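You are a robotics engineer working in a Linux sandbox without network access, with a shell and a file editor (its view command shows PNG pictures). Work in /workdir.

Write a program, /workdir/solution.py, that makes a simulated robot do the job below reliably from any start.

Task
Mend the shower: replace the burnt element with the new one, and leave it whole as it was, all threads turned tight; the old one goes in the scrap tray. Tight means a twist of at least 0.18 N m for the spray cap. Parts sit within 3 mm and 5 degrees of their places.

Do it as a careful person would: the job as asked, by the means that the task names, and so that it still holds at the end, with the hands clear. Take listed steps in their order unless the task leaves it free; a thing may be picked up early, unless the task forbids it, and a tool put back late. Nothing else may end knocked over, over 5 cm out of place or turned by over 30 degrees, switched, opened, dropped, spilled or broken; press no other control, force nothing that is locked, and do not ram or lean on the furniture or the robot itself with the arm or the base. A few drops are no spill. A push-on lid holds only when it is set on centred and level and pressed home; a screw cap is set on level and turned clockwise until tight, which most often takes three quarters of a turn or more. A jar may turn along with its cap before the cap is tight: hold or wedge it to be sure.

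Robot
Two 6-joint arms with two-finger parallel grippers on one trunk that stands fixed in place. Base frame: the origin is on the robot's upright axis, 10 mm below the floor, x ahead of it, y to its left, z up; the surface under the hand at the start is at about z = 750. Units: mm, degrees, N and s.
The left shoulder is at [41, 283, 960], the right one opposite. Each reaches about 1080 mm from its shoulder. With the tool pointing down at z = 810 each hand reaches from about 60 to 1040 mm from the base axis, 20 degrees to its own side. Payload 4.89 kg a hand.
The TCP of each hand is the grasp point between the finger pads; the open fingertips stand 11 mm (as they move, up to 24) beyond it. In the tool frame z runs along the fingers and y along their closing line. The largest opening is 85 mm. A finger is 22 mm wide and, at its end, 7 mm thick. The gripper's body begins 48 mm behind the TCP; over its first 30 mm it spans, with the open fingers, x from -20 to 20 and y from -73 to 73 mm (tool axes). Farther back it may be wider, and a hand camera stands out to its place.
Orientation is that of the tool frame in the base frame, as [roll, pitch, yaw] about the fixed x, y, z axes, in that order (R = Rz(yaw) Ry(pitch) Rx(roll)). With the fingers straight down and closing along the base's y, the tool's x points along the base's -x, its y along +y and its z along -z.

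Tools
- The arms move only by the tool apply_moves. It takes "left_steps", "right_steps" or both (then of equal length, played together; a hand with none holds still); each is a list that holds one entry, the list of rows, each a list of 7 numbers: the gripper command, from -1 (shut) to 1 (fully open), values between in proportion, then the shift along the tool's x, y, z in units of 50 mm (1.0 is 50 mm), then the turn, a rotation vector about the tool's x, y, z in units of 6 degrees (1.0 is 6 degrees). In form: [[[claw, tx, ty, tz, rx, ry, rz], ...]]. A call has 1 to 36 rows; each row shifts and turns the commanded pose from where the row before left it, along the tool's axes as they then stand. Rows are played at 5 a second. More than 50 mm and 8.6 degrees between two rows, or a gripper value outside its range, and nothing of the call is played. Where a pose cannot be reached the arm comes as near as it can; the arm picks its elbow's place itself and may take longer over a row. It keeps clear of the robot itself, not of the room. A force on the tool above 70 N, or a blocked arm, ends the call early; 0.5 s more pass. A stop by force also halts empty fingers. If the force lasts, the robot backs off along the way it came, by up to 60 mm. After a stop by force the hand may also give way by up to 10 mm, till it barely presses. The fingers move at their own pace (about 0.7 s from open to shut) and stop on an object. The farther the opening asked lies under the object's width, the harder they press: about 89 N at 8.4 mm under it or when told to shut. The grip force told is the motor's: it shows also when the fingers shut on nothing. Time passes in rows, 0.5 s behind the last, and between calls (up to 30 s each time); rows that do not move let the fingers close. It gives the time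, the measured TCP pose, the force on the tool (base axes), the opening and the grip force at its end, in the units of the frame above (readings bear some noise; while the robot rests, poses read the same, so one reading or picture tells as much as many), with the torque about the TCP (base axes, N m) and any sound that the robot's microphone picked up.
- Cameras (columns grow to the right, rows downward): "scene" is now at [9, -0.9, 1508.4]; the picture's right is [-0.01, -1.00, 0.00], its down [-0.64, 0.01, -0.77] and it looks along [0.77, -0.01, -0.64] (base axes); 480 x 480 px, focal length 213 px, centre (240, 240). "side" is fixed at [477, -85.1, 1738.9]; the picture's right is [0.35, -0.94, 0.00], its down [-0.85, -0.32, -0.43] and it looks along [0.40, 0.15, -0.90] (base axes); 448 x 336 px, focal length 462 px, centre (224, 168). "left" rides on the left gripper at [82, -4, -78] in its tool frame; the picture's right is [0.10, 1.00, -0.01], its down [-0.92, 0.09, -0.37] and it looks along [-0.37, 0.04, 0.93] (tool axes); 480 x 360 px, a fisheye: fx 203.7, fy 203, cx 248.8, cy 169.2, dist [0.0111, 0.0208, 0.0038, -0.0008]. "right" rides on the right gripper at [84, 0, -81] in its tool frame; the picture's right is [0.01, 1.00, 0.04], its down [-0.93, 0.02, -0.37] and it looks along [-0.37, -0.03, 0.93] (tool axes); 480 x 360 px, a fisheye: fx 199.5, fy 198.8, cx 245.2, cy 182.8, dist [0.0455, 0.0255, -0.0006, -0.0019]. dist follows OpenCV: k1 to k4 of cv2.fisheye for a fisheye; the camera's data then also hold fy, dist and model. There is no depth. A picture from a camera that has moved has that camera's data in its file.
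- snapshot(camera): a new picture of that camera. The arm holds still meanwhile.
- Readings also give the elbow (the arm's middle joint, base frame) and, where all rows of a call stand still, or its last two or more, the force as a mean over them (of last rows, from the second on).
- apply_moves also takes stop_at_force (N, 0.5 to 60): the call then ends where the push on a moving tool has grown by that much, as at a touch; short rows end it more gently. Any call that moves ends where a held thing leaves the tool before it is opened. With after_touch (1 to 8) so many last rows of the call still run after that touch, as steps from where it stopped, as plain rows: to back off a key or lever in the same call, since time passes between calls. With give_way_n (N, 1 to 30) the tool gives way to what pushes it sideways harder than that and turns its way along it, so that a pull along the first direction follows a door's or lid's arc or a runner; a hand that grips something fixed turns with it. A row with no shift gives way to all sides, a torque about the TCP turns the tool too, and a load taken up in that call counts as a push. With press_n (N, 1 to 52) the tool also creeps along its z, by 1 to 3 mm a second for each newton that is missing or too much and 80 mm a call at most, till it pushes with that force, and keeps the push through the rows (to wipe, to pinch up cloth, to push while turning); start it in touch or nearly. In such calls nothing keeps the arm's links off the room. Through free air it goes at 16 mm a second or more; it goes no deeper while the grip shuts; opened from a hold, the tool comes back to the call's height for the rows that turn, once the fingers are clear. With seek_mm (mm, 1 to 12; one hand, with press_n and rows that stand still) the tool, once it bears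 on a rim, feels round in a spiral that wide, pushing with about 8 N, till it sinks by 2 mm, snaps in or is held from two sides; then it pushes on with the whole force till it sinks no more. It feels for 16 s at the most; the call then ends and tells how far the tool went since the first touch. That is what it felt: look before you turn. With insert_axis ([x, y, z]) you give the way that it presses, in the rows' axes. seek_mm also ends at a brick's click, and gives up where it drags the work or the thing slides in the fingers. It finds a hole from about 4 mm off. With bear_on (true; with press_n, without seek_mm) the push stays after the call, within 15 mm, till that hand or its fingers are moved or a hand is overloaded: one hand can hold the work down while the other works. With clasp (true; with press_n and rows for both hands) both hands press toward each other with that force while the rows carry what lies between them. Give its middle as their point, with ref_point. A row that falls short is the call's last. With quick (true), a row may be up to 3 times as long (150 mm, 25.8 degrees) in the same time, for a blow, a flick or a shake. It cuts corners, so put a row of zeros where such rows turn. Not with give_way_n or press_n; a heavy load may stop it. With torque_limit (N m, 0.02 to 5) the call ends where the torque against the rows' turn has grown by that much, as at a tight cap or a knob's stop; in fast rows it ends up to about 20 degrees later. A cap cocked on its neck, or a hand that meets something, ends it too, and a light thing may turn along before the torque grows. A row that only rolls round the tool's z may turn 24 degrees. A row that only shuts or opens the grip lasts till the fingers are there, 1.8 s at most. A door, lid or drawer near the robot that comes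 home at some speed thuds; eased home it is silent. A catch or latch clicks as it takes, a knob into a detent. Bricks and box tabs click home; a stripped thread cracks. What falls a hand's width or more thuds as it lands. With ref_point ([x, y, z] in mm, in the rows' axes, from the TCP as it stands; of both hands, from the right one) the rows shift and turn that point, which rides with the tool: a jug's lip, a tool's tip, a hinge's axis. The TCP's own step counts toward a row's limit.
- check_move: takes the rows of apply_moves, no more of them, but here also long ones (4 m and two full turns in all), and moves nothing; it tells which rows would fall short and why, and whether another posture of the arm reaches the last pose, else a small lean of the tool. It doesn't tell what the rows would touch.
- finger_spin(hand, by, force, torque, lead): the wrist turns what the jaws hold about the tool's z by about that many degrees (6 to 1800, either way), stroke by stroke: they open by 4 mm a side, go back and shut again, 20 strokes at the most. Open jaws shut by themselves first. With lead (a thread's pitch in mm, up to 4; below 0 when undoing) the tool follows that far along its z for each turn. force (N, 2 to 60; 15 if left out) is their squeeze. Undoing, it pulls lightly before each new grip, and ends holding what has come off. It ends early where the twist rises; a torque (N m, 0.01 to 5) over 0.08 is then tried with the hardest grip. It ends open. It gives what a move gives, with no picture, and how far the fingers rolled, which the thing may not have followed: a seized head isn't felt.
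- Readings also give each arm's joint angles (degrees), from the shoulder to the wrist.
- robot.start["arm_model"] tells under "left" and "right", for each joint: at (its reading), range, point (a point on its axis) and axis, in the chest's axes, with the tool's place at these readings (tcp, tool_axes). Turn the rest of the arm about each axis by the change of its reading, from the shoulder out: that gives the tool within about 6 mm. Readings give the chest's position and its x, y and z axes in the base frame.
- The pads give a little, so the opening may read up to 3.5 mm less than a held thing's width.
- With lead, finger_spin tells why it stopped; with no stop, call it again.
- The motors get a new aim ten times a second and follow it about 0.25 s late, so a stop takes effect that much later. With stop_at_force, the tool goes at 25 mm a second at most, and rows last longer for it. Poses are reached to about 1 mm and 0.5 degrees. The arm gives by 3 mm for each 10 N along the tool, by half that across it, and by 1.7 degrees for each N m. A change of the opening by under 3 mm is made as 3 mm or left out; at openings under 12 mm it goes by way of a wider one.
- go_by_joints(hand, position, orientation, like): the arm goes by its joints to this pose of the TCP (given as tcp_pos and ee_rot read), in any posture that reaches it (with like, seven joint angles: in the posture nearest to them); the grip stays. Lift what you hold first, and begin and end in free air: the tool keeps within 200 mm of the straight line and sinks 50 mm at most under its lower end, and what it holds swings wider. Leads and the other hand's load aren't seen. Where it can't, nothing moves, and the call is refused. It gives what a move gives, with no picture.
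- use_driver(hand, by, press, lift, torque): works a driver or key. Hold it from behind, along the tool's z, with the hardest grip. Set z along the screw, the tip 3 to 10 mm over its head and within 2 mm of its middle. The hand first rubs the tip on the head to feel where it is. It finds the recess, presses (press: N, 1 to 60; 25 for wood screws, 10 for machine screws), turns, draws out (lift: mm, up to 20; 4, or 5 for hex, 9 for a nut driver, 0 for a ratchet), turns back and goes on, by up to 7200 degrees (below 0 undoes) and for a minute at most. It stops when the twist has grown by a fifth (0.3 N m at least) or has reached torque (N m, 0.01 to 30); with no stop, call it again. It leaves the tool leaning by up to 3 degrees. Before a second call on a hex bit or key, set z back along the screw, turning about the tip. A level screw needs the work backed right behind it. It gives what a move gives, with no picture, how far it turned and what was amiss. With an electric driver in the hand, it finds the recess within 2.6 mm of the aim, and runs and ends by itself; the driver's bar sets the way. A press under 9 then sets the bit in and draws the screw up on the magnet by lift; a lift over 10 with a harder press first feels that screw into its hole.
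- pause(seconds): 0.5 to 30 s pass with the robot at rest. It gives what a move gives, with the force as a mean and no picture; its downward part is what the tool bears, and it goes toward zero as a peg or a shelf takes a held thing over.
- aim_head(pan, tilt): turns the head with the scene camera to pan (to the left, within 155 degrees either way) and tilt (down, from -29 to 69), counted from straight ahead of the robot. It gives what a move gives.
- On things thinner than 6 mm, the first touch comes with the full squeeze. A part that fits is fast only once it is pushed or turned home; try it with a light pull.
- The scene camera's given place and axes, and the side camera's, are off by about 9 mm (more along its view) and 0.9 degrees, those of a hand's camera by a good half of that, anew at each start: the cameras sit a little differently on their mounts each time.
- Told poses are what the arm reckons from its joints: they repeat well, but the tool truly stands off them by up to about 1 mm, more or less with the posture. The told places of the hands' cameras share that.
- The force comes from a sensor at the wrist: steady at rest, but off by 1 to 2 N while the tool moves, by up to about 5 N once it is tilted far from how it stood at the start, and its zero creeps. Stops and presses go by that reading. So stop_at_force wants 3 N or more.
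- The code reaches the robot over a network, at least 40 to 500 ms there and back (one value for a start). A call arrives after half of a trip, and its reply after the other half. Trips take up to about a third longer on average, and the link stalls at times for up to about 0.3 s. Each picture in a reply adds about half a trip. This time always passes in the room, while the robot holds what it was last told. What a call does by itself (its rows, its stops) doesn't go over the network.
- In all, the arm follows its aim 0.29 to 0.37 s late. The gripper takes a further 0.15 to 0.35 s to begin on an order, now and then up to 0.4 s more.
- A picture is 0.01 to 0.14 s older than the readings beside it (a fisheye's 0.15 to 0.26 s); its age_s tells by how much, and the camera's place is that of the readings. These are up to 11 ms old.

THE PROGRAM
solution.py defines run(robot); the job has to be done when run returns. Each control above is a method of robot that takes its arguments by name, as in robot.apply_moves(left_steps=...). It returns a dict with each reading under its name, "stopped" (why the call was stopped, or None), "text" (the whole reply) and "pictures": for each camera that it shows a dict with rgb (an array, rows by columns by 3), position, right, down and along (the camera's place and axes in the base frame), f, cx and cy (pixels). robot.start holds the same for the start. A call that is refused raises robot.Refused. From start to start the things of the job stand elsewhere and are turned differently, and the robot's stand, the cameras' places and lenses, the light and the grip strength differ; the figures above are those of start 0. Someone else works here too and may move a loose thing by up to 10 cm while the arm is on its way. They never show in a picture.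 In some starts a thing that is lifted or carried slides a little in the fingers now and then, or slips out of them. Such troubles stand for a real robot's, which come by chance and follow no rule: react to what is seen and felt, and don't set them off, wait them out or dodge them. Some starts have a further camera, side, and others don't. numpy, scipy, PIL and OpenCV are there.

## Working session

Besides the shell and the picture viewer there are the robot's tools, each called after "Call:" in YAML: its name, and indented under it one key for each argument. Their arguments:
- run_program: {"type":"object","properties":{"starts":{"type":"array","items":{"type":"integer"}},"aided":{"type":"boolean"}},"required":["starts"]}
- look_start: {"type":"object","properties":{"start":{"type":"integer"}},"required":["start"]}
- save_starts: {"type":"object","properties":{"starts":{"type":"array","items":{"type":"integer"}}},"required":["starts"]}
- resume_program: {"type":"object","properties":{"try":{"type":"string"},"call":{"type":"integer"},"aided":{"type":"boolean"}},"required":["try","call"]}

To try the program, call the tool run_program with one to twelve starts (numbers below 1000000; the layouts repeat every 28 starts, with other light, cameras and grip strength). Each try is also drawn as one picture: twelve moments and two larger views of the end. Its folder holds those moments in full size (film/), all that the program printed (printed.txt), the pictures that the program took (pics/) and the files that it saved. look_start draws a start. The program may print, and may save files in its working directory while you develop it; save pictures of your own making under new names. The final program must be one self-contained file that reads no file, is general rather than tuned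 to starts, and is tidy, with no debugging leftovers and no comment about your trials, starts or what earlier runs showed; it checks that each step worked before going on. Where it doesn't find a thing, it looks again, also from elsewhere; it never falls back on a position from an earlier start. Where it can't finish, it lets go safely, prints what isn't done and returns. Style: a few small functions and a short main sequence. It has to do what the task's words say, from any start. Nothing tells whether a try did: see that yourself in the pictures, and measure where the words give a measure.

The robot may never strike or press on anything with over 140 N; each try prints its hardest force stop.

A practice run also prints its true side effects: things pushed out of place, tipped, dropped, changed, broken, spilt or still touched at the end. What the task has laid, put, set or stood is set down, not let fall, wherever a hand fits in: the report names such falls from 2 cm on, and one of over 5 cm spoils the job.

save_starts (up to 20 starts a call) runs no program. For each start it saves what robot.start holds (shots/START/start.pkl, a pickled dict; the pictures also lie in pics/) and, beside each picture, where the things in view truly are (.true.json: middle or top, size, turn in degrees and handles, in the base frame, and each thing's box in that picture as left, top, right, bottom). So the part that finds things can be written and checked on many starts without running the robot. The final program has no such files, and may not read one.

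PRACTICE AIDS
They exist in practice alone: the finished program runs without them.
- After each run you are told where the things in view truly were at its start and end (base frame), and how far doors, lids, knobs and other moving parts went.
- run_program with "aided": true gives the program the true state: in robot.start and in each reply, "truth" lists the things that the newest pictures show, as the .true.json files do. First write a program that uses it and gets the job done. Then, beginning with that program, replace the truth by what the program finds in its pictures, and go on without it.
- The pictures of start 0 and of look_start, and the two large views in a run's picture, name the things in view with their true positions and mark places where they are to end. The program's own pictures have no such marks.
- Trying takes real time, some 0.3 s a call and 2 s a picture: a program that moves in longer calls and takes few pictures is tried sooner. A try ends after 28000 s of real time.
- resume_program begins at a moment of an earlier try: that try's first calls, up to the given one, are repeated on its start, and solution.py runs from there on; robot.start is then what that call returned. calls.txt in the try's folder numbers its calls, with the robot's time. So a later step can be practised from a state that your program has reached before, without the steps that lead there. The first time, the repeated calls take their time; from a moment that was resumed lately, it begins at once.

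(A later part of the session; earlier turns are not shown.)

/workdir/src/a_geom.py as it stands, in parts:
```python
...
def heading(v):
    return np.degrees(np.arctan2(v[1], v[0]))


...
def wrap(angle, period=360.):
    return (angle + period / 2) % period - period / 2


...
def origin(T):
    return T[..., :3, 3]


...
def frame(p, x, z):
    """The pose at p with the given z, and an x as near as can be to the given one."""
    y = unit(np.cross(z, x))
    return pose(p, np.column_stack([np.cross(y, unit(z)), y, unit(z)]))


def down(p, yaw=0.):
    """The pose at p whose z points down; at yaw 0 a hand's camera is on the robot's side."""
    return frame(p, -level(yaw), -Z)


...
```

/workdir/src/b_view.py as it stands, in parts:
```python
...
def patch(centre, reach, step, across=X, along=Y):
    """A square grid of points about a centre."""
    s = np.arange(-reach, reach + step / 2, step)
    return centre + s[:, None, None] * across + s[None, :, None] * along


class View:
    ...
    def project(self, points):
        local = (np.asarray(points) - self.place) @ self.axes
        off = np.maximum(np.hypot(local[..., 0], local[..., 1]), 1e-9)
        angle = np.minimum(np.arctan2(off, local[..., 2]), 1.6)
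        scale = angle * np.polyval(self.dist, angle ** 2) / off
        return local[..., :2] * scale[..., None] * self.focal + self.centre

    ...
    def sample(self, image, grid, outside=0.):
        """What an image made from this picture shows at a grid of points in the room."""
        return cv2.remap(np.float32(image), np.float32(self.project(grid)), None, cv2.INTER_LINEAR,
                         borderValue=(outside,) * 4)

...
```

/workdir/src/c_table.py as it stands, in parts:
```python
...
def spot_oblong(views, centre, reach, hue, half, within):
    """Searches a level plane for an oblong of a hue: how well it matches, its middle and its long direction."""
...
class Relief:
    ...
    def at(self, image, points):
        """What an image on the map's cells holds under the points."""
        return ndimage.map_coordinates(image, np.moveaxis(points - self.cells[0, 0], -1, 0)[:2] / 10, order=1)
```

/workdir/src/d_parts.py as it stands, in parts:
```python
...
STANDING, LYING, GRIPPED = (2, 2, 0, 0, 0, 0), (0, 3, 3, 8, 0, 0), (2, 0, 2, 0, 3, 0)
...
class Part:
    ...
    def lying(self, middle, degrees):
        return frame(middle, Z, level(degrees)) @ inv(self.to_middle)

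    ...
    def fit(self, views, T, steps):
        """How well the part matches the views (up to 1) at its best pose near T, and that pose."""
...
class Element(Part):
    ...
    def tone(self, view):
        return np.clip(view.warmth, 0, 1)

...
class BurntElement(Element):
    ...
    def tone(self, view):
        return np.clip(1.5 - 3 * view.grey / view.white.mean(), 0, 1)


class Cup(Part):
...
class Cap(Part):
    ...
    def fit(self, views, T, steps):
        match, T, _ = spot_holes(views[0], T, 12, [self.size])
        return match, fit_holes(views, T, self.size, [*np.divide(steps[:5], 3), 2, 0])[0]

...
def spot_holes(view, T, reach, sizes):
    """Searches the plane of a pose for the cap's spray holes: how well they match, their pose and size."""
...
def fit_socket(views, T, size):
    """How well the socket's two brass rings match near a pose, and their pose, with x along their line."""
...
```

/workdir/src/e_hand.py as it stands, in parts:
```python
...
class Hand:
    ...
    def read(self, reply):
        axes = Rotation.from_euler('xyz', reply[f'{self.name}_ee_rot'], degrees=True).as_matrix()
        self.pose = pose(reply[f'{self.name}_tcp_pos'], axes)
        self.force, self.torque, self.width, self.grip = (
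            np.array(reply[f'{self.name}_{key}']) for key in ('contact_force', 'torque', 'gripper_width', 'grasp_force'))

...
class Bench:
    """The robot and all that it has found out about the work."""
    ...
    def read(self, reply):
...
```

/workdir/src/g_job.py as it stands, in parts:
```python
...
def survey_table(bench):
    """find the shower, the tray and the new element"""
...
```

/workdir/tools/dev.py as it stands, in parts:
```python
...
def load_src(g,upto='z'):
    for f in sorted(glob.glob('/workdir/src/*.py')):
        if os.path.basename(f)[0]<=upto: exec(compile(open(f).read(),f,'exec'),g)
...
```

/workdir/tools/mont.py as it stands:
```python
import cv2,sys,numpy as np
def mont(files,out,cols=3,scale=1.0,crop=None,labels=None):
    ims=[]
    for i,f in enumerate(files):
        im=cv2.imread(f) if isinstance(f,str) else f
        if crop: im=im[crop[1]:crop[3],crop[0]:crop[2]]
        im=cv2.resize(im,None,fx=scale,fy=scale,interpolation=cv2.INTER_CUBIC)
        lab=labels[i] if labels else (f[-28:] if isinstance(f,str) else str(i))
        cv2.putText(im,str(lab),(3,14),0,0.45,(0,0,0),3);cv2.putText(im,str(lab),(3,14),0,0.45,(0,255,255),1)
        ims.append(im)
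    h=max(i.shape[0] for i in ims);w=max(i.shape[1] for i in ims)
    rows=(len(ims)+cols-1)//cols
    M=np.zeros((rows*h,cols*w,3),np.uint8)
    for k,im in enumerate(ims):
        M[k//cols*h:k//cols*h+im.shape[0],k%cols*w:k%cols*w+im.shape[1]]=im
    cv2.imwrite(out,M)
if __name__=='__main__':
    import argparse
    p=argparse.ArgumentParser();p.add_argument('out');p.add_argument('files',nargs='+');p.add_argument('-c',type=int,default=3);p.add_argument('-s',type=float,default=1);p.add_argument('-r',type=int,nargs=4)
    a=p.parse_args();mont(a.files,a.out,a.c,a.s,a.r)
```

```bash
    hand, size, views = bench.worker, bench.new.size, []
    bench.other(hand).rest()
    hand.opening = OPEN
    floor = bench.cup_seat @ pose(56 * size * Z)
    for yaw in np.mean(bench.yaws) + min(np.ptp(bench.yaws) / 2, 90) * np.array([1, 0, -1]):
        hand.travel(down(origin(floor) + 55 * Z, yaw))
        views.append(hand.look())
    match, bench.socket = fit_socket(views, floor, size)


def fetch(bench, part):
    """Brings a part from the table into the working hand, held by its top."""
    worker, helper = bench.worker, bench.other(bench.worker)
    locate(bench, part)
    if top_grips(worker, part) is not None:
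        helper.rest()
        return pick(worker, part, top_grips, 36)
    if side_grips(helper, part) is None:
        hand = bench.nearer(part.middle)
        pass_over_table(hand, part)
        locate(bench, part, helper)
    worker.rest()
    pick(helper, part, side_grips, 14)
    hand_over(helper, worker)


def seat_pose(hand, seat, rolls):
    """The pose that brings the load to its seat, at the roll that leaves the hand the most room."""
    home = down(origin(seat), np.mean(hand.bench.yaws))
    poses = [seat @ turn(roll * Z) @ inv(hand.hold) for roll in rolls]
    room = np.min([hand.room(pose(h * Z) @ np.array(poses), False) for h in (0, 50)], axis=0)
    return poses[np.argmax(np.minimum(room, 15) - [norm(turn_between(home, T)) / 60 for T in poses])]


def fit_element(bench):
    """plug the new element in"""
    hand, new = bench.worker, bench.new
    fetch(bench, new)
    hand.hold = measure_pins(hand)
    goal = seat_pose(hand, bench.socket @ pose(-new.pieces[-1, 1] * Z), (0, 180))
    hand.travel(pose(35 * Z) @ goal)
    hand.look()
    hand.move(pose(18 * Z) @ goal)
    hand.feel(pose(-3 * Z) @ goal, 4, 1)
    hand.play(rest=10, press_n=10, seek_mm=4)
    for push in (30, 52):
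        hand.play(rest=10, press_n=push)
        if 'snap' in hand.heard:
            break
    seated = hand.pose
    if not hand.feel(pose(30 * Z) @ seated, 3, 1):
        pass
    hand.release(new)
    hand.move(pose(35 * Z) @ goal)
    hand.look()


def fit_cup(bench):
    """put the heating cup back"""
    hand, cup = bench.worker, bench.cup
    fetch(bench, cup)
    goal = seat_pose(hand, bench.cup_seat, range(0, 360, 10))
    hand.travel(pose((cup.length + 3) * Z) @ goal)
    inspect(hand)
    hand.feel(pose(8 * Z) @ goal, 4) or hand.feel(pose(-6 * Z) @ goal, 4, 1.5)
    if hand.pose[2, 3] > goal[2, 3] + 3:
        hand.play(rest=10, press_n=8, seek_mm=4)
    hand.release(cup)
    hand.move(pose(50 * Z) @ goal)
    hand.look()


def fit_cap(bench):
    """screw the spray cap on"""
    hand, cap, (first, last) = bench.worker, bench.cap, bench.yaws
    fetch(bench, cap)
    goal = down(origin(bench.seat), last) @ inv(hand.hold)
    hand.travel(pose((cap.length + 2) * Z) @ goal)
    inspect(hand)
    hand.feel(pose(18 * Z) @ goal, 4) or hand.feel(goal, 4, 1.5)
    for _ in np.arange(0, 1500, last - first):
        if twist(hand, first, press_n=5, torque_limit=.3):
            break
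        regrip(hand, cap, last)
    else:
        raise Trouble('the spray cap did not get tight')
    regrip(hand, cap, np.mean(bench.yaws))
    slack = hand.torque[2]
    for _ in range(20):
        hand.play([hand.pose @ turn(.8 * Z)])
        if hand.torque[2] - slack > TIGHT:
            break
    hand.release(cap)
    hand.move(pose(50 * Z) @ hand.pose)
    hand.look()


def run(robot):
    bench = Bench(robot)
    for step in (survey_table, measure_shower, remove_cap, remove_cup, pull_burnt, scrap_burnt, measure_socket,
                 fit_element, fit_cup, fit_cap):
        step(bench)
    for hand in bench.hands:
        hand.rest()
E
cat > tools/debug_tail.py <<'E'


# ======== development wrapper (not part of the final program)
import pickle, traceback, sys, time
np.set_printoptions(suppress=True, precision=1, linewidth=200)
_LOG = []
def _log(*a): _LOG.append(' '.join(str(x) for x in a))
def _T(T): return 'None' if T is None else '%s ax%s' % (np.round(origin(T), 1), np.round(np.degrees(np.arcsin(np.clip(axis(T), -1, 1))), 1))
def _where():
    f = sys._getframe(2); o = []
    while f:
        n = f.f_code.co_name
        if f.f_globals is globals() and n[0] not in '_<' and n not in ('play', 'run', 'follow', 'look'): o.append(n)
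        f = f.f_back
    return '/'.join(o[::-1])
class _Rec:
    def __init__(s, robot): s.r = robot; s.start = robot.start; s.Refused = robot.Refused; s.calls = []
    def __getattr__(s, name):
        def _call(**k):
            try: r = getattr(s.r, name)(**k)
            except s.Refused as e:
                s.calls.append((name, k, str(e))); _log('REFUSED', e); raise
            s.calls.append((name, k, r)); n = len(s.calls)
            if name == 'snapshot':
                t = r.get('truth') or []
                t = t.get('things', []) if isinstance(t, dict) else t
                _log(n, _where(), 'SNAP', k['camera'], '; '.join('%s %s y%s t%s' % (x['name'][:9], [int(c) for c in x['centre']], int(x['yaw']), x['tilt']) for x in t if any(w in x['name'] for w in ('element', 'cap', 'cup'))))
            else:
                h = 'left' if 'left_steps' in k or k.get('hand') == 'left' else 'right'
                extra = [l for l in r['text'].split('\n') if not l.startswith(('left_', 'right_', 'chest', 'head ', 'time_s', 'left joints', 'right joints', 'hardest', 'stops so', 'stopped in'))]
                _log(n, 't%.0f' % r['time_s'], _where(), h[0].upper(), len(k.get(h + '_steps', [[]])[0]), {a: b for a, b in k.items() if 'steps' not in a} or '', np.array(r[h + '_tcp_pos']), np.array(r[h + '_ee_rot']),
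                     'F', np.array(r[h + '_contact_force']), 'Tz', r[h + '_torque'][2], 'w', r[h + '_gripper_width'], 'g', r[h + '_grasp_force'], ('STOP ' + r['stopped'][11:150]) if r['stopped'] else '', extra or '')
            return r
        return _call
def _spy(owner, name, show):
    f = owner[name] if isinstance(owner, dict) else owner.__dict__[name]
    def _g(*a, **k):
        r = f(*a, **k); _log('   >', name, show(r, *a)); return r
    if isinstance(owner, dict): owner[name] = _g
    else: setattr(owner, name, _g)
for _c in (Part, Cap):
    for _n in ('fit', 'find'):
        if _n in _c.__dict__: _spy(_c, _n, lambda r, s, *a: '%s %.2f mid %s' % (s.name, r[0], _T(r[1] @ s.to_middle)))
_spy(globals(), 'inspect', lambda r, h, *a: '%s was %s' % (_T(r), _T(h.hold)) if not isinstance(r, (bool, np.bool_)) else '%s %s' % (r, _T(h.hold)))
_spy(globals(), 'measure_pins', lambda r, h: '%s roll %.0f' % (_T(r), heading(r[:3, 0])))
_spy(globals(), 'fit_socket', lambda r, v, T, s: '%.3f %s hd %.0f guess %s' % (r[0], _T(r[1]), heading(r[1][:3, 0]), _T(T)))
for _n in ('free_yaws', 'meeting_place', 'table_height'): _spy(globals(), _n, lambda r, *a: r)
_spy(globals(), 'fit_holes', lambda r, v, *a: '%s size %.3f' % (_T(r[0]), r[1]))
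_init = Trouble.__init__
def _tinit(s, *a): _init(s, *a); _log('TROUBLE', _where(), *a); print('trouble:', *a)
Trouble.__init__ = _tinit
_run = run
def run(robot):
    rec = _Rec(robot); t0 = time.time()
    try: _run(rec)
    except Exception:
        _log(traceback.format_exc()); print(traceback.format_exc()[-400:])
    if not getattr(robot, 'replay', False) is True:
        open('log.txt', 'w').write('\n'.join(_LOG) + '\n')
        pickle.dump((rec.start, rec.calls), open('calls.pkl', 'wb'))
    print('calls', len(rec.calls), 'real %.0f s cpu %.0f s' % (time.time() - t0, time.process_time()))
E
cat > tools/build.sh <<'E'
#!/bin/bash
cd /workdir; cat src/*.py > solution.py; [ "$1" = final ] || cat tools/debug_tail.py >> solution.py
python3 -c "import solution" && python3 -m pyflakes solution.py 2>/dev/null; wc -l solution.py
E
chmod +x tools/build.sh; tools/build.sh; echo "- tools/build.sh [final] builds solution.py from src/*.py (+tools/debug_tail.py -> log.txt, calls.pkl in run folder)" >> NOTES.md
```

```text
1278 solution.py
```

Call:
run_program:
  starts: [11,2]
  aided: true

```text
start 11: the program ran to its end; ended at 346 s after 159 calls; force stops 0; side effects: es new is still touched; picture: runs/015_start11/film.png
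truly, at the start (base frame, mm): new element middle [818.0, -179.0, 743.0], turned -117.0 degrees; spray cap middle [850.0, 71.0, 827.0], turned -86.0 degrees; scrap top [838.0, 360.0, 735.0], turned -70.0 degrees; cotton pad pack middle [777.0, -392.0, 824.0], turned 50.0 degrees; wooden block middle [907.0, -214.0, 759.0], turned 41.0 degrees
truly, at the end (base frame, mm): heating cup middle [630.0, 101.0, 757.0], turned -86.0 degrees; new element middle [620.0, 0.0, 869.0], turned -108.0 degrees; spray cap middle [629.0, 280.0, 760.0], turned 154.0 degrees; burnt element middle [836.0, 359.0, 747.0], turned 116.0 degrees; scrap top [838.0, 360.0, 735.0], turned -70.0 degrees; wooden block middle [907.0, -214.0, 759.0], turned 41.0 degrees; scrap tray middle [838.0, 360.0, 747.0], turned -70.0 degrees; cotton pad pack middle [777.0, -392.0, 824.0], turned 50.0 degrees
trouble: the hands touched in passing the new element
 step(bench)
    ~~~~^^^^^^^
  File "solution.py", line 1151, in fit_element
    fetch(bench, new)
    ~~~~~^^^^^^^^^^^^
  File "solution.py", line 1137, in fetch
    hand_over(helper, worker)
    ~~~~~~~~~^^^^^^^^^^^^^^^^
  File "solution.py", line 918, in hand_over
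    raise Trouble(f'the hands touched in passing the {part.name}')
<run_path>.Trouble: the hands touched in passing the new element

calls 159 real 242 s cpu 17 s

start 2: the program ran to its end; ended at 72 s after 40 calls; force stops 0; side effects: none; picture: runs/015_start2/film.png
truly, at the start (base frame, mm): new element middle [760.0, -206.0, 749.0], turned -154.0 degrees; spray cap middle [851.0, -123.0, 846.0], turned 25.0 degrees; scrap top [802.0, 158.0, 740.0], turned -88.0 degrees; dish soap bottle middle [682.0, -345.0, 833.0], turned 67.0 degrees; glued pipe middle [637.0, -50.0, 790.0], turned 29.0 degrees
truly, at the end (base frame, mm): new element middle [760.0, -206.0, 749.0], turned -154.0 degrees; spray cap middle [851.0, -123.0, 846.0], turned 25.0 degrees; scrap top [802.0, 158.0, 740.0], turned -88.0 degrees; wooden block middle [913.0, -422.0, 746.0], turned -30.0 degrees; dish soap bottle middle [682.0, -345.0, 833.0], turned 67.0 degrees; leaflet middle [1111.0, -36.0, 878.0], turned -85.0 degrees; glued pipe middle [637.0, -50.0, 790.0], turned 29.0 degrees
trouble: the spray cap was not seen
Traceback (most recent call last):
  File "solution.py", line 1272, in run
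    try: _run(rec)
         ~~~~^^^^^
  File "solution.py", line 1215, in run
    step(bench)
    ~~~~^^^^^^^
  File "solution.py", line 983, in measure_shower
    raise Trouble('the spray cap was not seen')
<run_path>.Trouble: the spray cap was not seen

calls 40 real 47 s cpu 7 s
```

```bash
cd /workdir; grep -v "survey\|travel\|/move" runs/015_start11/log.txt | cut -c1-215 | head -90; tail -22 runs/015_start2/log.txt | head -12 | cut -c1-200; wc -l src/*
```

```text
   > table_height 729.5
41 measure_shower/look_at SNAP left new eleme [818, -179, 743] y-117 t92; spray cap [850, 71, 827] y-86 t0
   > free_yaws (np.int64(-120), np.int64(120))
44 measure_shower SNAP left new eleme [818, -179, 743] y-117 t92; spray cap [850, 71, 827] y-86 t0
46 measure_shower SNAP left new eleme [818, -179, 743] y-117 t92; spray cap [850, 71, 827] y-86 t0
49 measure_shower SNAP left new eleme [818, -179, 743] y-117 t92; spray cap [850, 71, 827] y-86 t0
   > table_height 729.5
   > fit_holes [849.8  70.  856. ] ax[  0.   0. -90.] size 0.920
   > fit new element 0.79 mid [ 819.4 -179.8  741.5] ax[ 76. -14.   0.]
   > fit new element 0.72 mid [ 812.7 -178.2  741.5] ax[-76.7  13.3   0. ]
   > fit new element 0.23 mid [ 831.6 -183.4  755.7] ax[  0.   0. -90.]
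   > find new element 0.79 mid [ 819.4 -179.8  741.5] ax[ 76. -14.   0.]
52 t101 remove_cap/reach_in/feel L 14 {'stop_at_force': 5.0} [850.1  70.1 839.8] [180.   0.  60.] F [ 0.3 -0.4  0.5] Tz 0.03 w 79.2 g 0.0  
54 t105 remove_cap/reach_in/grasp/jaws L 3  [849.8  70.3 840.1] [-179.9    0.    60. ] F [0.3 0.  0.3] Tz 0.02 w 50.7 g 21.6  
55 t113 remove_cap/twist L 34  [849.6  70.1 842.1] [180.    0.1 -60.2] F [-0.6 -0.1 -3.1] Tz -0.05 w 50.7 g 21.6  
57 t116 remove_cap/regrip/release/jaws L 3  [849.1  69.8 843.9] [-179.8   -0.1  -60.2] F [ 0.7 -0.1  0.3] Tz 0.02 w 65.1 g 0.1  
60 t127 remove_cap/regrip/grasp/jaws L 3  [850.1  70.7 842.2] [179.8  -0.1  59.8] F [0.9 0.3 0.5] Tz 0.01 w 50.7 g 21.8  
61 t134 remove_cap/twist L 34  [850.1  69.8 844.2] [179.8  -0.1 -60. ] F [ 1.   0.1 -2.5] Tz -0.05 w 50.7 g 22.1  
62 t136 remove_cap/feel L 10 {'stop_at_force': 6} [850.1  69.8 844.2] [179.8  -0.1 -60. ] F [-0.2  0.2 -2.4] Tz -0.03 w 50.7 g 21.9 STOP row 5 (left hand): the force on the tool changed by as much as was asked; the 
64 t139 remove_cap/regrip/release/jaws L 3  [850.1  69.8 844.2] [179.8  -0.1 -60. ] F [1.  0.  0.2] Tz -0.01 w 65.1 g 0.1  
67 t151 remove_cap/regrip/grasp/jaws L 3  [849.5  69.9 844.3] [-179.9    0.2   60.2] F [ 0.4 -0.7 -0.1] Tz 0.0 w 50.7 g 22.3  
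68 t158 remove_cap/twist L 33  [849.9  70.5 846.4] [-179.8    0.   -60.5] F [ 0.  -0.6  0.5] Tz 0.02 w 50.7 g 22.4  
69 t161 remove_cap/feel L 10 {'stop_at_force': 6} [849.4  70.4 854.8] [-179.8    0.   -60.5] F [ 0.  -0.8  0.1] Tz 0.01 w 50.7 g 22.0  
70 t164 remove_cap/feel L 13 {'stop_at_force': 10} [849.7  70.1 899.4] [-179.8    0.   -60. ] F [ 0.4  0.2 -0.2] Tz 0.02 w 50.7 g 22.8  
71 remove_cap/inspect SNAP left heating c [850, 71, 824] y-86 t0; new eleme [818, -179, 743] y-117 t92; spray cap [850, 70, 886] y-86 t0
   > fit_holes [850.3  69.2 915.4] ax[  0.2  -0.1 -89.8] size 0.920
   > fit spray cap 1.16 mid [850.4  69.1 886.9] ax[  0.2  -0.1 -89.8]
   > inspect [  1.1  -0.1 -16. ] ax[ 0.2  0.1 89.8] was [  0.2   0.1 -15.7] ax[ 0.2  0.1 89.8]
74 t173 remove_cap/park/set_down/feel L 10 {'stop_at_force': 4} [629.6 279.8 778.1] [ 179.8    0.3 -179.8] F [0.1 0.2 0.3] Tz 0.03 w 50.7 g 21.8  
75 t175 remove_cap/park/set_down/feel L 14 {'stop_at_force': 4} [629.8 279.8 773.6] [ 179.8    0.2 -179.8] F [ 0.  -0.2  0.6] Tz 0.03 w 50.7 g 21.8 STOP row 6 (left hand): the force on the tool changed by as much as
76 t177 remove_cap/park/set_down/release/jaws L 3  [629.8 279.8 773.6] [ 179.8    0.2 -179.8] F [0.2 0.1 0.2] Tz 0.03 w 65.1 g 0.1  
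80 remove_cup SNAP left heating c [850, 71, 824] y-86 t0; new eleme [818, -179, 743] y-117 t92; spray cap [629, 280, 760] y154 t0; burnt ele [850, 71, 816] y-86 t0
   > fit heating cup 0.74 mid [849.8  70.  823.4] ax[  0.   0. -90.]
83 t191 remove_cup/reach_in/feel L 13 {'stop_at_force': 5.0} [850.4  69.7 835.9] [-179.8    0.1  179.8] F [0.8 0.2 0.5] Tz 0.01 w 63.3 g 0.0  
86 t195 remove_cup/reach_in/grasp/jaws L 3  [849.7  70.1 836.6] [179.7   0.  179.8] F [0.2 0.4 0.2] Tz 0.01 w 35.1 g 20.5  
87 remove_cup/inspect SNAP left heating c [850, 71, 824] y-86 t0; new eleme [818, -179, 743] y-117 t92; spray cap [629, 280, 760] y154 t0; burnt ele [850, 71, 816] y-86 t0
   > fit heating cup 0.69 mid [850.3  70.2 822.8] ax[ 15.4   0.2 -74.6]
   > inspect [  6.1   0.  -10.6] ax[-15.4  -0.   74.6] was [ -0.1   0.  -12.1] ax[-0.  0. 90.]
88 t199 remove_cup/feel L 15 {'stop_at_force': 25} [849.6  69.8 890.5] [179.7   0.  179.8] F [ 0.4 -0.7  0.1] Tz 0.0 w 35.1 g 20.0  
89 remove_cup/inspect SNAP left heating c [850, 70, 877] y-86 t0; new eleme [818, -179, 743] y-117 t92; spray cap [629, 280, 760] y154 t0; burnt ele [850, 71, 816] y-86 t0
   > fit heating cup 0.77 mid [848.8  69.9 876.1] ax[  4.2   0.3 -85.8]
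   > inspect [  2.6   0.  -10.9] ax[-4.2  0.  85.8] was [ -0.1   0.  -12.1] ax[-0.  0. 90.]
92 t207 remove_cup/park/set_down/feel L 10 {'stop_at_force': 4} [629.5 100.5 775.6] [179.8   0.3 179.8] F [0.2 0.  0.5] Tz 0.03 w 35.1 g 20.6  
93 t209 remove_cup/park/set_down/feel L 15 {'stop_at_force': 4} [629.9 100.3 770.1] [179.8   0.3 179.8] F [0.5 0.1 1.1] Tz 0.02 w 35.1 g 20.3 STOP row 8 (left hand): the force on the tool changed by as much as was a
94 t211 remove_cup/park/set_down/release/jaws L 3  [629.9 100.3 770.1] [179.8   0.3 179.8] F [ 0.5 -0.2  0.5] Tz 0.02 w 49.2 g 0.0  
99 t222 pull_burnt/reach_in/feel L 9 {'stop_at_force': 5.0} [849.8  69.8 847.1] [-179.6    0.1  179.8] F [-0.2 -0.6  1. ] Tz 0.02 w 49.2 g 0.2  
102 t227 pull_burnt/reach_in/grasp/jaws L 3  [849.6  70.  847.1] [179.9   0.  179.9] F [-0.2 -0.2  0.6] Tz 0.03 w 21.3 g 36.4  
103 t230 pull_burnt/feel L 13 {'stop_at_force': 60} [849.6  70.4 882.3] [180.    0.  179.8] F [ 0.5 -0.2 -0.1] Tz 0.02 w 21.3 g 36.1  ['heard: pop']
104 pull_burnt SNAP left heating c [630, 101, 757] y-86 t0; new eleme [818, -179, 743] y-117 t92; spray cap [629, 280, 760] y154 t0; burnt ele [849, 71, 852] y-86 t0
107 scrap_burnt/look_at SNAP left new eleme [818, -179, 743] y-117 t92; spray cap [629, 280, 760] y154 t0; burnt ele [910, 361, 874] y-86 t0
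110 t245 scrap_burnt/set_down/feel L 10 {'stop_at_force': 4} [828.2 346.7 785.8] [179.6 -44.5  30. ] F [ 2.4  0.8 -0.1] Tz 0.1 w 21.3 g 36.2  
111 t248 scrap_burnt/set_down/feel L 14 {'stop_at_force': 4} [828.2 346.4 777.4] [-179.8  -44.9   29.6] F [2.1 1.1 1.4] Tz 0.04 w 21.3 g 36.6 STOP row 10 (left hand): the force on the tool changed by as much as was 
112 t250 scrap_burnt/set_down/release/jaws L 3  [828.2 346.4 777.4] [-179.8  -44.9   29.6] F [1.9 1.2 0.7] Tz 0.02 w 37.5 g 0.0  
117 scrap_burnt/look_at SNAP left new eleme [818, -179, 743] y-117 t92; spray cap [629, 280, 760] y154 t0; burnt ele [836, 359, 747] y116 t92
122 measure_socket SNAP left heating c [630, 101, 757] y-86 t0; new eleme [818, -179, 743] y-117 t92; spray cap [629, 280, 760] y154 t0; burnt ele [836, 359, 747] y116 t92
125 measure_socket SNAP left heating c [630, 101, 757] y-86 t0; new eleme [818, -179, 743] y-117 t92; spray cap [629, 280, 760] y154 t0; burnt ele [836, 359, 747] y116 t92
127 measure_socket SNAP left heating c [630, 101, 757] y-86 t0; new eleme [818, -179, 743] y-117 t92; spray cap [629, 280, 760] y154 t0
   > fit_socket 0.086 [851.5  71.4 791.5] ax[  0.   0. -90.] hd 69 guess [849.8  70.  797.2] ax[  0.   0. -90.]
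132 fit_element/fetch/locate/look_at SNAP right heating c [630, 101, 757] y-86 t0; new eleme [818, -179, 743] y-117 t92; spray cap [629, 280, 760] y154 t0
   > fit new element 0.74 mid [ 818.  -179.3  741.5] ax[ 75.1 -14.9   0. ]
   > fit new element 0.54 mid [ 811.5 -177.7  741.5] ax[-74.9  15.1   0. ]
   > fit new element 0.61 mid [ 803.  -178.1  755.7] ax[  0.   0. -90.]
   > find new element 0.74 mid [ 818.  -179.3  741.5] ax[ 75.1 -14.9   0. ]
137 fit_element/fetch/pick SNAP right heating c [630, 101, 757] y-86 t0; new eleme [818, -179, 743] y-117 t92; spray cap [629, 280, 760] y154 t0
   > fit new element 0.77 mid [ 819.9 -182.   741.5] ax[ 74.7 -15.3   0. ]
140 t311 fit_element/fetch/pick/feel R 14 {'stop_at_force': 4} [ 815.  -179.4  758.2] [175.1 -19.2 -13.7] F [ 0.3 -1.   1.1] Tz 0.01 w 38.1 g 0.1 STOP row 14 (right hand): the force on the tool changed by as much as
143 fit_element/fetch/pick SNAP right heating c [630, 101, 757] y-86 t0; new eleme [818, -179, 743] y-117 t92; spray cap [629, 280, 760] y154 t0
   > fit new element 0.77 mid [ 819.6 -182.   741.5] ax[ 74.3 -15.7   0. ]
144 t316 fit_element/fetch/pick/grasp/jaws R 3  [ 813.7 -178.9  762. ] [175.  -19.2 -13.7] F [ 1.4 -1.4  2.4] Tz 0.01 w 20.4 g 37.1  
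   > meeting_place [620.    0.  869.5]
153 fit_element/fetch/hand_over SNAP right heating c [630, 101, 757] y-86 t0; new eleme [619, 1, 871] y-108 t48; spray cap [629, 280, 760] y154 t0; burnt ele [836, 359, 747] y116 t92
154 fit_element/fetch/hand_over SNAP left heating c [630, 101, 757] y-86 t0; new eleme [619, 1, 871] y-108 t48; spray cap [629, 280, 760] y154 t0; burnt ele [836, 359, 747] y116 t92
   > fit new element 0.69 mid [619.    0.  870.2] ax[  0. -48. -42.]
157 t343 fit_element/fetch/hand_over/feel L 19 {'stop_at_force': 6} [620.3  26.5 896.4] [-134.9    0.1 -179.9] F [2.6 2.5 1.8] Tz -0.28 w 50.4 g 0.1 STOP row 19 (left hand): the force on the tool changed by as much 
TROUBLE fit_element/fetch/hand_over the hands touched in passing the new element
Traceback (most recent call last):
  File "solution.py", line 1272, in run
    try: _run(rec)
         ~~~~^^^^^
  File "solution.py", line 1215, in run
    step(bench)
    ~~~~^^^^^^^
  File "solution.py", line 1151, in fit_element
    fetch(bench, new)
    ~~~~~^^^^^^^^^^^^
  File "solution.py", line 1137, in fetch
    hand_over(helper, worker)
    ~~~~~~~~~^^^^^^^^^^^^^^^^
  File "solution.py", line 918, in hand_over
    raise Trouble(f'the hands touched in passing the {part.name}')
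32 survey_table/survey SNAP left new eleme [760, -206, 749] y-154 t92; spray cap [851, -123, 846] y25 t0
33 t55 survey_table/survey/move R 12  [ 600.2 -330.3 1128.9] [ 140.2    0.1 -179.9] F [-0.4 -0.2  0.7] Tz 0.0 w 85.2 g 0.1  
34 t56 survey_table/survey/move R 3  [ 600.1 -330.2 1130.2] [ 140.2    0.1 -179.9] F [-0.4  0.1  0.7] Tz 0.0 w 85.2 g 0.1  
35 survey_table/survey SNAP right new eleme [760, -206, 749] y-154 t92; spray cap [851, -123, 846] y25 t0
   > table_height 735.0
36 t65 measure_shower/rest/travel L 10  [ 480.8  400.8 1125. ] [179.9   0.2 179.8] F [ 0.   1.1 -0.7] Tz 0.0 w 85.2 g 0.2  
37 t67 measure_shower/rest/travel L 3  [ 479.8  399.8 1124.9] [179.9   0.2 179.8] F [ 0.3  2.  -1. ] Tz 0.0 w 85.2 g 0.0  
38 t71 measure_shower/look_at/travel R 16  [ 922.8 -280.9  989.1] [179.8  -0.3 119.8] F [-0.4  0.  -0.3] Tz 0.0 w 85.2 g 0.1  
39 t72 measure_shower/look_at/travel R 3  [ 923.  -281.3  990.3] [-179.9    0.1  119.8] F [-0.1 -0.2 -0.2] Tz -0.01 w 85.2 g 0.0  
40 measure_shower/look_at SNAP right new eleme [760, -206, 749] y-154 t92; spray cap [851, -123, 846] y25 t0
TROUBLE measure_shower the spray cap was not seen
Traceback (most recent call last):
```

```bash
cd /workdir; cat >> tools/dev.py <<'E'
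class Done(BaseException): pass
class Replay:
    """Feeds recorded replies back to the program; stops after `upto` calls or when the calls differ."""
    class Refused(Exception): pass
    def __init__(s,run,upto=10**9):
        s.start,s.calls=pickle.load(open(glob.glob(f'/workdir/runs/{run}*/calls.pkl')[0] if '_' not in run else f'/workdir/runs/{run}/calls.pkl','rb')); s.n=0; s.upto=upto
    def __getattr__(s,name):
        def f(**k):
            if s.n>=min(s.upto,len(s.calls)) or s.calls[s.n][0]!=name: raise Done()
            s.n+=1; return s.calls[s.n-1][2]
        return f
def bench_of(run,g):
    """Bench after the measuring steps of a recorded run, view(n) for call n, truth(n), tool(n,hand)."""
    r=Replay(run); b=g['Bench'](r); f=f'/workdir/runs/{run}/cal.pkl'
    def view(n):
        (c,p),=r.calls[n-1][2]['pictures'].items(); h=b.hands[int(c=='right')]; v=g['View'](p,h.mount,h.white); v.cam=c; return v
    def truth(n):
        t=r.calls[n-1][2].get('truth') or []; t=t.get('things',[]) if isinstance(t,dict) else t
        return {x['name']:x for x in t}
    def tool(n,name):
        for m in range(n-1,-1,-1):
            if r.calls[m][0]!='snapshot':
                h=b.hands[int(name=='right')]; h.read(r.calls[m][2]); return h.pose
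    if os.path.exists(f): m,w,b.table,b.size,b.seat=pickle.load(open(f,'rb'))
    else:
        b.size=1
        try: g['survey_table'](b); g['measure_shower'](b); b.size=b.cap.size
        except (Done,g['Trouble']) as e: print('replay ended at',r.n,repr(e))
        m,w=b.mounts.copy(),[h.white.copy() for h in b.hands]; pickle.dump((m,w,b.table,b.size,b.seat),open(f,'wb'))
    b.mounts[:]=m
    for h,x in zip(b.hands,w): h.white[:]=x
    return b,view,truth,tool
def crop(g,v,p,half=50,k=3,img=None,outl=(),pts=()):
    import cv2
    im=v.rgb[:,:,::-1] if img is None else cv2.cvtColor(np.uint8(np.clip(img,0,1)*255),cv2.COLOR_GRAY2BGR)
    im=cv2.resize(np.ascontiguousarray(im),None,fx=k,fy=k,interpolation=cv2.INTER_CUBIC); P=lambda q:np.int32(np.rint(k*v.project(q)+(k-1)/2))
    for part,T in outl:
        for a,b,rr,_ in part.pieces: cv2.polylines(im,[cv2.convexHull(P(g['placed'](T,np.vstack([rr*g['CIRCLE']+a*g['Z'],rr*g['CIRCLE']+b*g['Z']]))))],True,(0,255,0))
    for q in pts: cv2.circle(im,tuple(map(int,P(q))),1,(255,0,255),-1)
    return cv2.getRectSubPix(im,(2*half*k,)*2,tuple(map(float,P(p))))
E
cat > exp/d1.py <<'E'
import sys; sys.path.insert(0,'tools')
from dev import *
g=globals(); load_src(g)
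b,view,truth,tool=bench_of('015_start2',g); print(b.seat[:3,3],truth(40)['spray cap']); ims=[crop(g,view(40),origin(b.seat),150,1,pts=[origin(b.seat)])]
print(spot_holes(view(40),b.seat,50,np.arange(.88,1.13,.04)))
b,view,truth,tool=bench_of('015_start11',g); print(b.mounts)
cup=Cup(b.size); el=Element(b.size)
for n in (80,87,89):
    v=view(n); T=down(np.array(truth(n)['heating cup']['centre'])+cup.length/2*Z); c=origin(T@cup.to_middle); print(truth(n)['heating cup'])
    ims+=[crop(g,v,c,75,2,outl=[(cup,T)]),crop(g,v,c,75,2,cup.tone(v),outl=[(cup,T)])]
for n in (122,125,127): ims.append(crop(g,view(n),np.array([850,70.5,797]),25,6,pts=[np.array([850,70.5,797])]))
for n in (132,137,143):
    v=view(n); c=np.array(truth(n)['new element']['centre']); ims.append(crop(g,v,c,50,3,outl=[(el,el.lying(c,-15))]))
for n in (153,154): ims.append(crop(g,view(n),np.array([619,1,871]),150,1))
mont(ims,'v/a.png',5,1)
E
python3 exp/d1.py
```

```text
replay ended at 40 Trouble('the spray cap was not seen')
[ 888. -220.  870.] {'name': 'spray cap', 'centre': [851.0, -123.0, 846.0], 'size': [58.0, 58.0, 66.0], 'yaw': 25.0, 'tilt': 0, 'foot_top_z': [813.0, 879.0]}
(0.2863880395889282, array([[  -0.88,    0.47,    0.  ,  879.5 ],
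       [   0.47,    0.88,    0.  , -220.5 ],
       [   0.  ,    0.  ,   -1.  ,  870.  ],
       [   0.  ,    0.  ,    0.  ,    1.  ]]), np.float64(1.08))
[[ 0.92  0.16 10.04 -0.45  0.49 -0.17]
 [ 0.14  0.02  4.18 -0.01 -0.74 -0.09]]
{'name': 'heating cup', 'centre': [850.0, 71.0, 824.0], 'size': [35.0, 35.0, 51.0], 'yaw': -86.0, 'tilt': 0, 'foot_top_z': [798.0, 849.0]}
{'name': 'heating cup', 'centre': [850.0, 71.0, 824.0], 'size': [35.0, 35.0, 51.0], 'yaw': -86.0, 'tilt': 0, 'foot_top_z': [798.0, 849.0]}
{'name': 'heating cup', 'centre': [850.0, 70.0, 877.0], 'size': [35.0, 35.0, 51.0], 'yaw': -86.0, 'tilt': 0, 'foot_top_z': [852.0, 903.0]}
```

View /workdir/v/a.png

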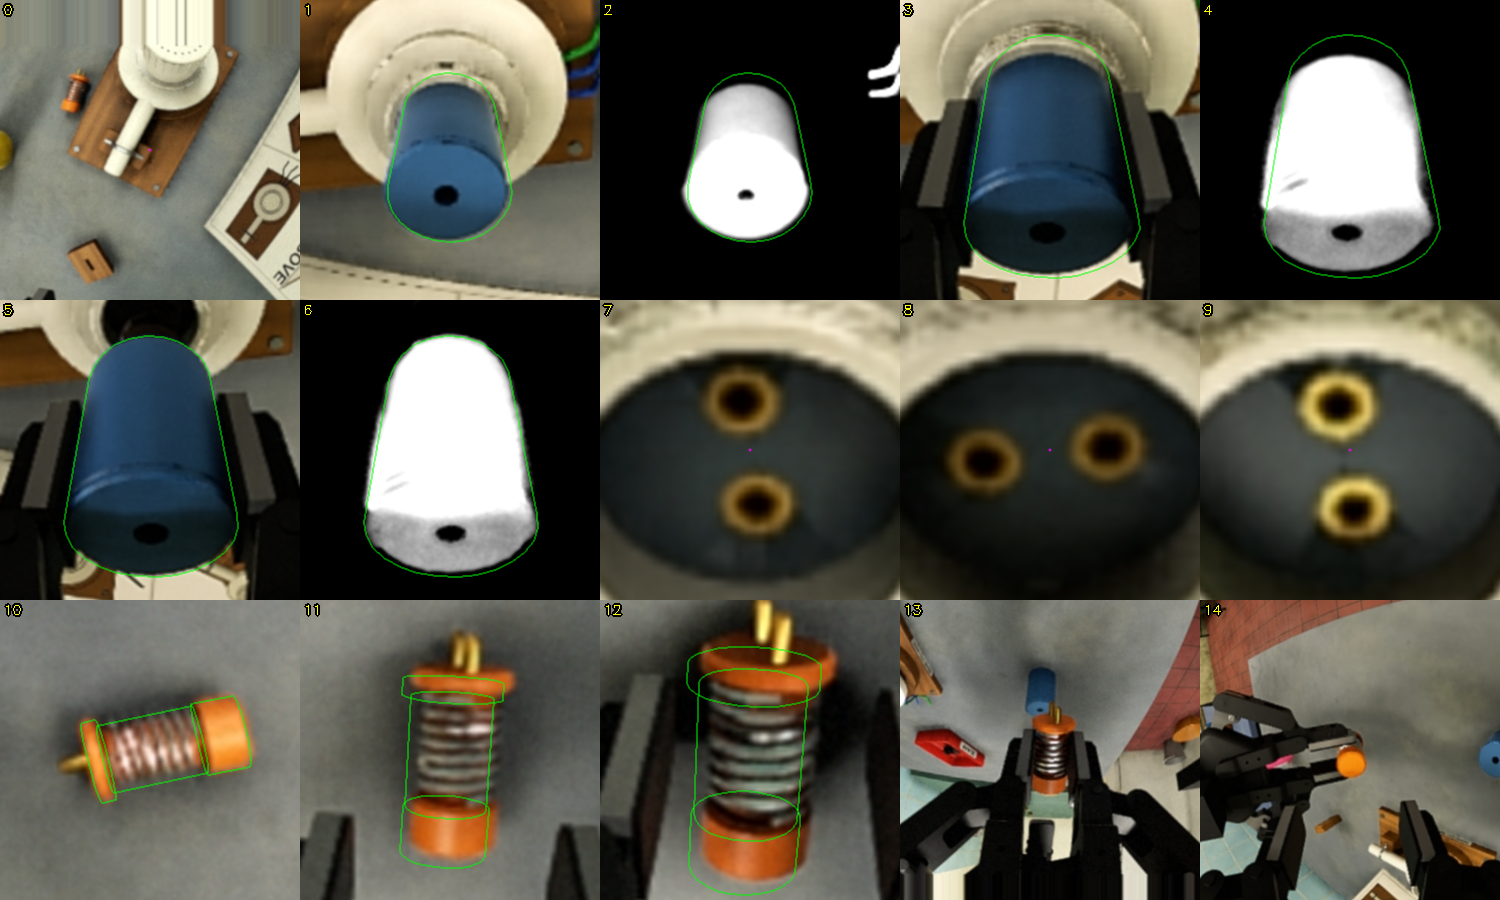

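```bash
cd /workdir
cat > exp/d2.py <<'E'
import sys; sys.path.insert(0,'tools')
from dev import *
g=globals(); load_src(g)
b,view,truth,tool=bench_of('015_start11',g); el=Element(b.size)
for n in (132,137,143):
    v=view(n); Tl=tool(n,'right'); c=np.array(truth(n)['new element']['centre']); m,T=el.fit([v],el.lying(c,-15),LYING)
    print(n,'tool',origin(Tl),'fit-truth',origin(T@el.to_middle)-c,'in tool',origin(inv(Tl)@T@el.to_middle),'cam in tool',origin(inv(Tl)@v.told))
Tl=tool(153,'right'); T0=frame([619,1,871],Z,[0,-.743,-.669])@inv(el.to_middle)
m,T=el.fit([view(153)],T0,(0,2,2,2,0,0)); print('in hand',origin(inv(Tl)@T@el.to_middle),'truth in tool',origin(inv(Tl)@T0@el.to_middle))
V=[view(n) for n in (122,125,127)]
for r in (6.5,7,7.5,8,8.5,9):
    PINS=r*np.array([X,-X]); m,T=fit_socket(V,down([849.8,70,797.2]),b.size); print(r,'%.3f'%m,origin(T),heading(T[:3,0]))
r=Replay('015_start2'); b=Bench(r); survey_table(b)
grid=patch(np.array([800,0,b.table+12]),500,4); votes=0;seen=.01;H=[]
for v in b.views:
    tone,depth,_=cv2.split(cv2.cvtColor(v.sample(v.rgb/v.white,grid),cv2.COLOR_RGB2HSV)); lit=v.sample(v.lit,grid)
    votes=votes+lit*(depth>.3)*(abs(wrap(tone-31))<14); seen=seen+lit
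    k=(norm((grid-[810,-160,0])[...,:2],axis=-1)<12); H.append((int(np.median(tone[k])),round(float(np.median(depth[k])),2)))
print(H); print(spot_oblong(b.views,np.array([800,0,b.table+12]),700,31,(112,68),b.relief.within))
f=lambda a:cv2.cvtColor(np.uint8(255*np.clip(a,0,1))[::-1,::-1],cv2.COLOR_GRAY2BGR)
mont([f(votes/seen),f(b.relief.at(b.relief.height,grid)/290)],'v/a.png',2,1.6)
E
python3 exp/d2.py
```

```text
132 tool [ 854.1 -119.2  861.2] fit-truth [ 0.1  -0.48  0.  ] in tool [ 70.62   0.79 117.95] cam in tool [ 86.25  -2.81 -79.6 ]
137 tool [ 798.2 -168.4  802.9] fit-truth [ 2.22 -2.95  0.  ] in tool [ 2.9   2.73 65.12] cam in tool [ 86.38  -2.52 -79.28]
143 tool [ 813.8 -178.8  760.7] fit-truth [ 2.26 -2.92  0.  ] in tool [ 0.81 -0.17 19.08] cam in tool [ 86.34  -2.59 -79.63]
in hand [-0.49  1.62 21.15] truth in tool [-2.07  0.44 20.68]
6.5 0.086 [851.51  71.38 791.5 ] 69.0230346960248
7 0.100 [848.81  72.32 791.04] 41.64075972344816
7.5 0.107 [849.92  70.62 790.89] 57.8709347550974
8 0.111 [849.65  70.44 791.27] 57.707496907110894
8.5 0.104 [849.33  70.33 791.63] 56.67595133536688
9 0.110 [849.49  70.07 791.49] 126.84309871446371
[(26, 0.6), (26, 0.71), (38, 0.03), (25, 0.54), (33, 0.04), (25, 0.62), (65, 0.18), (25, 0.72), (0, 0.0), (0, 0.0), (26, 0.62), (26, 0.87), (26, 0.63), (25, 0.87)]
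(np.float32(0.4934673), array([ 852., -220.,  747.]), array([1., 0., 0.]))
```

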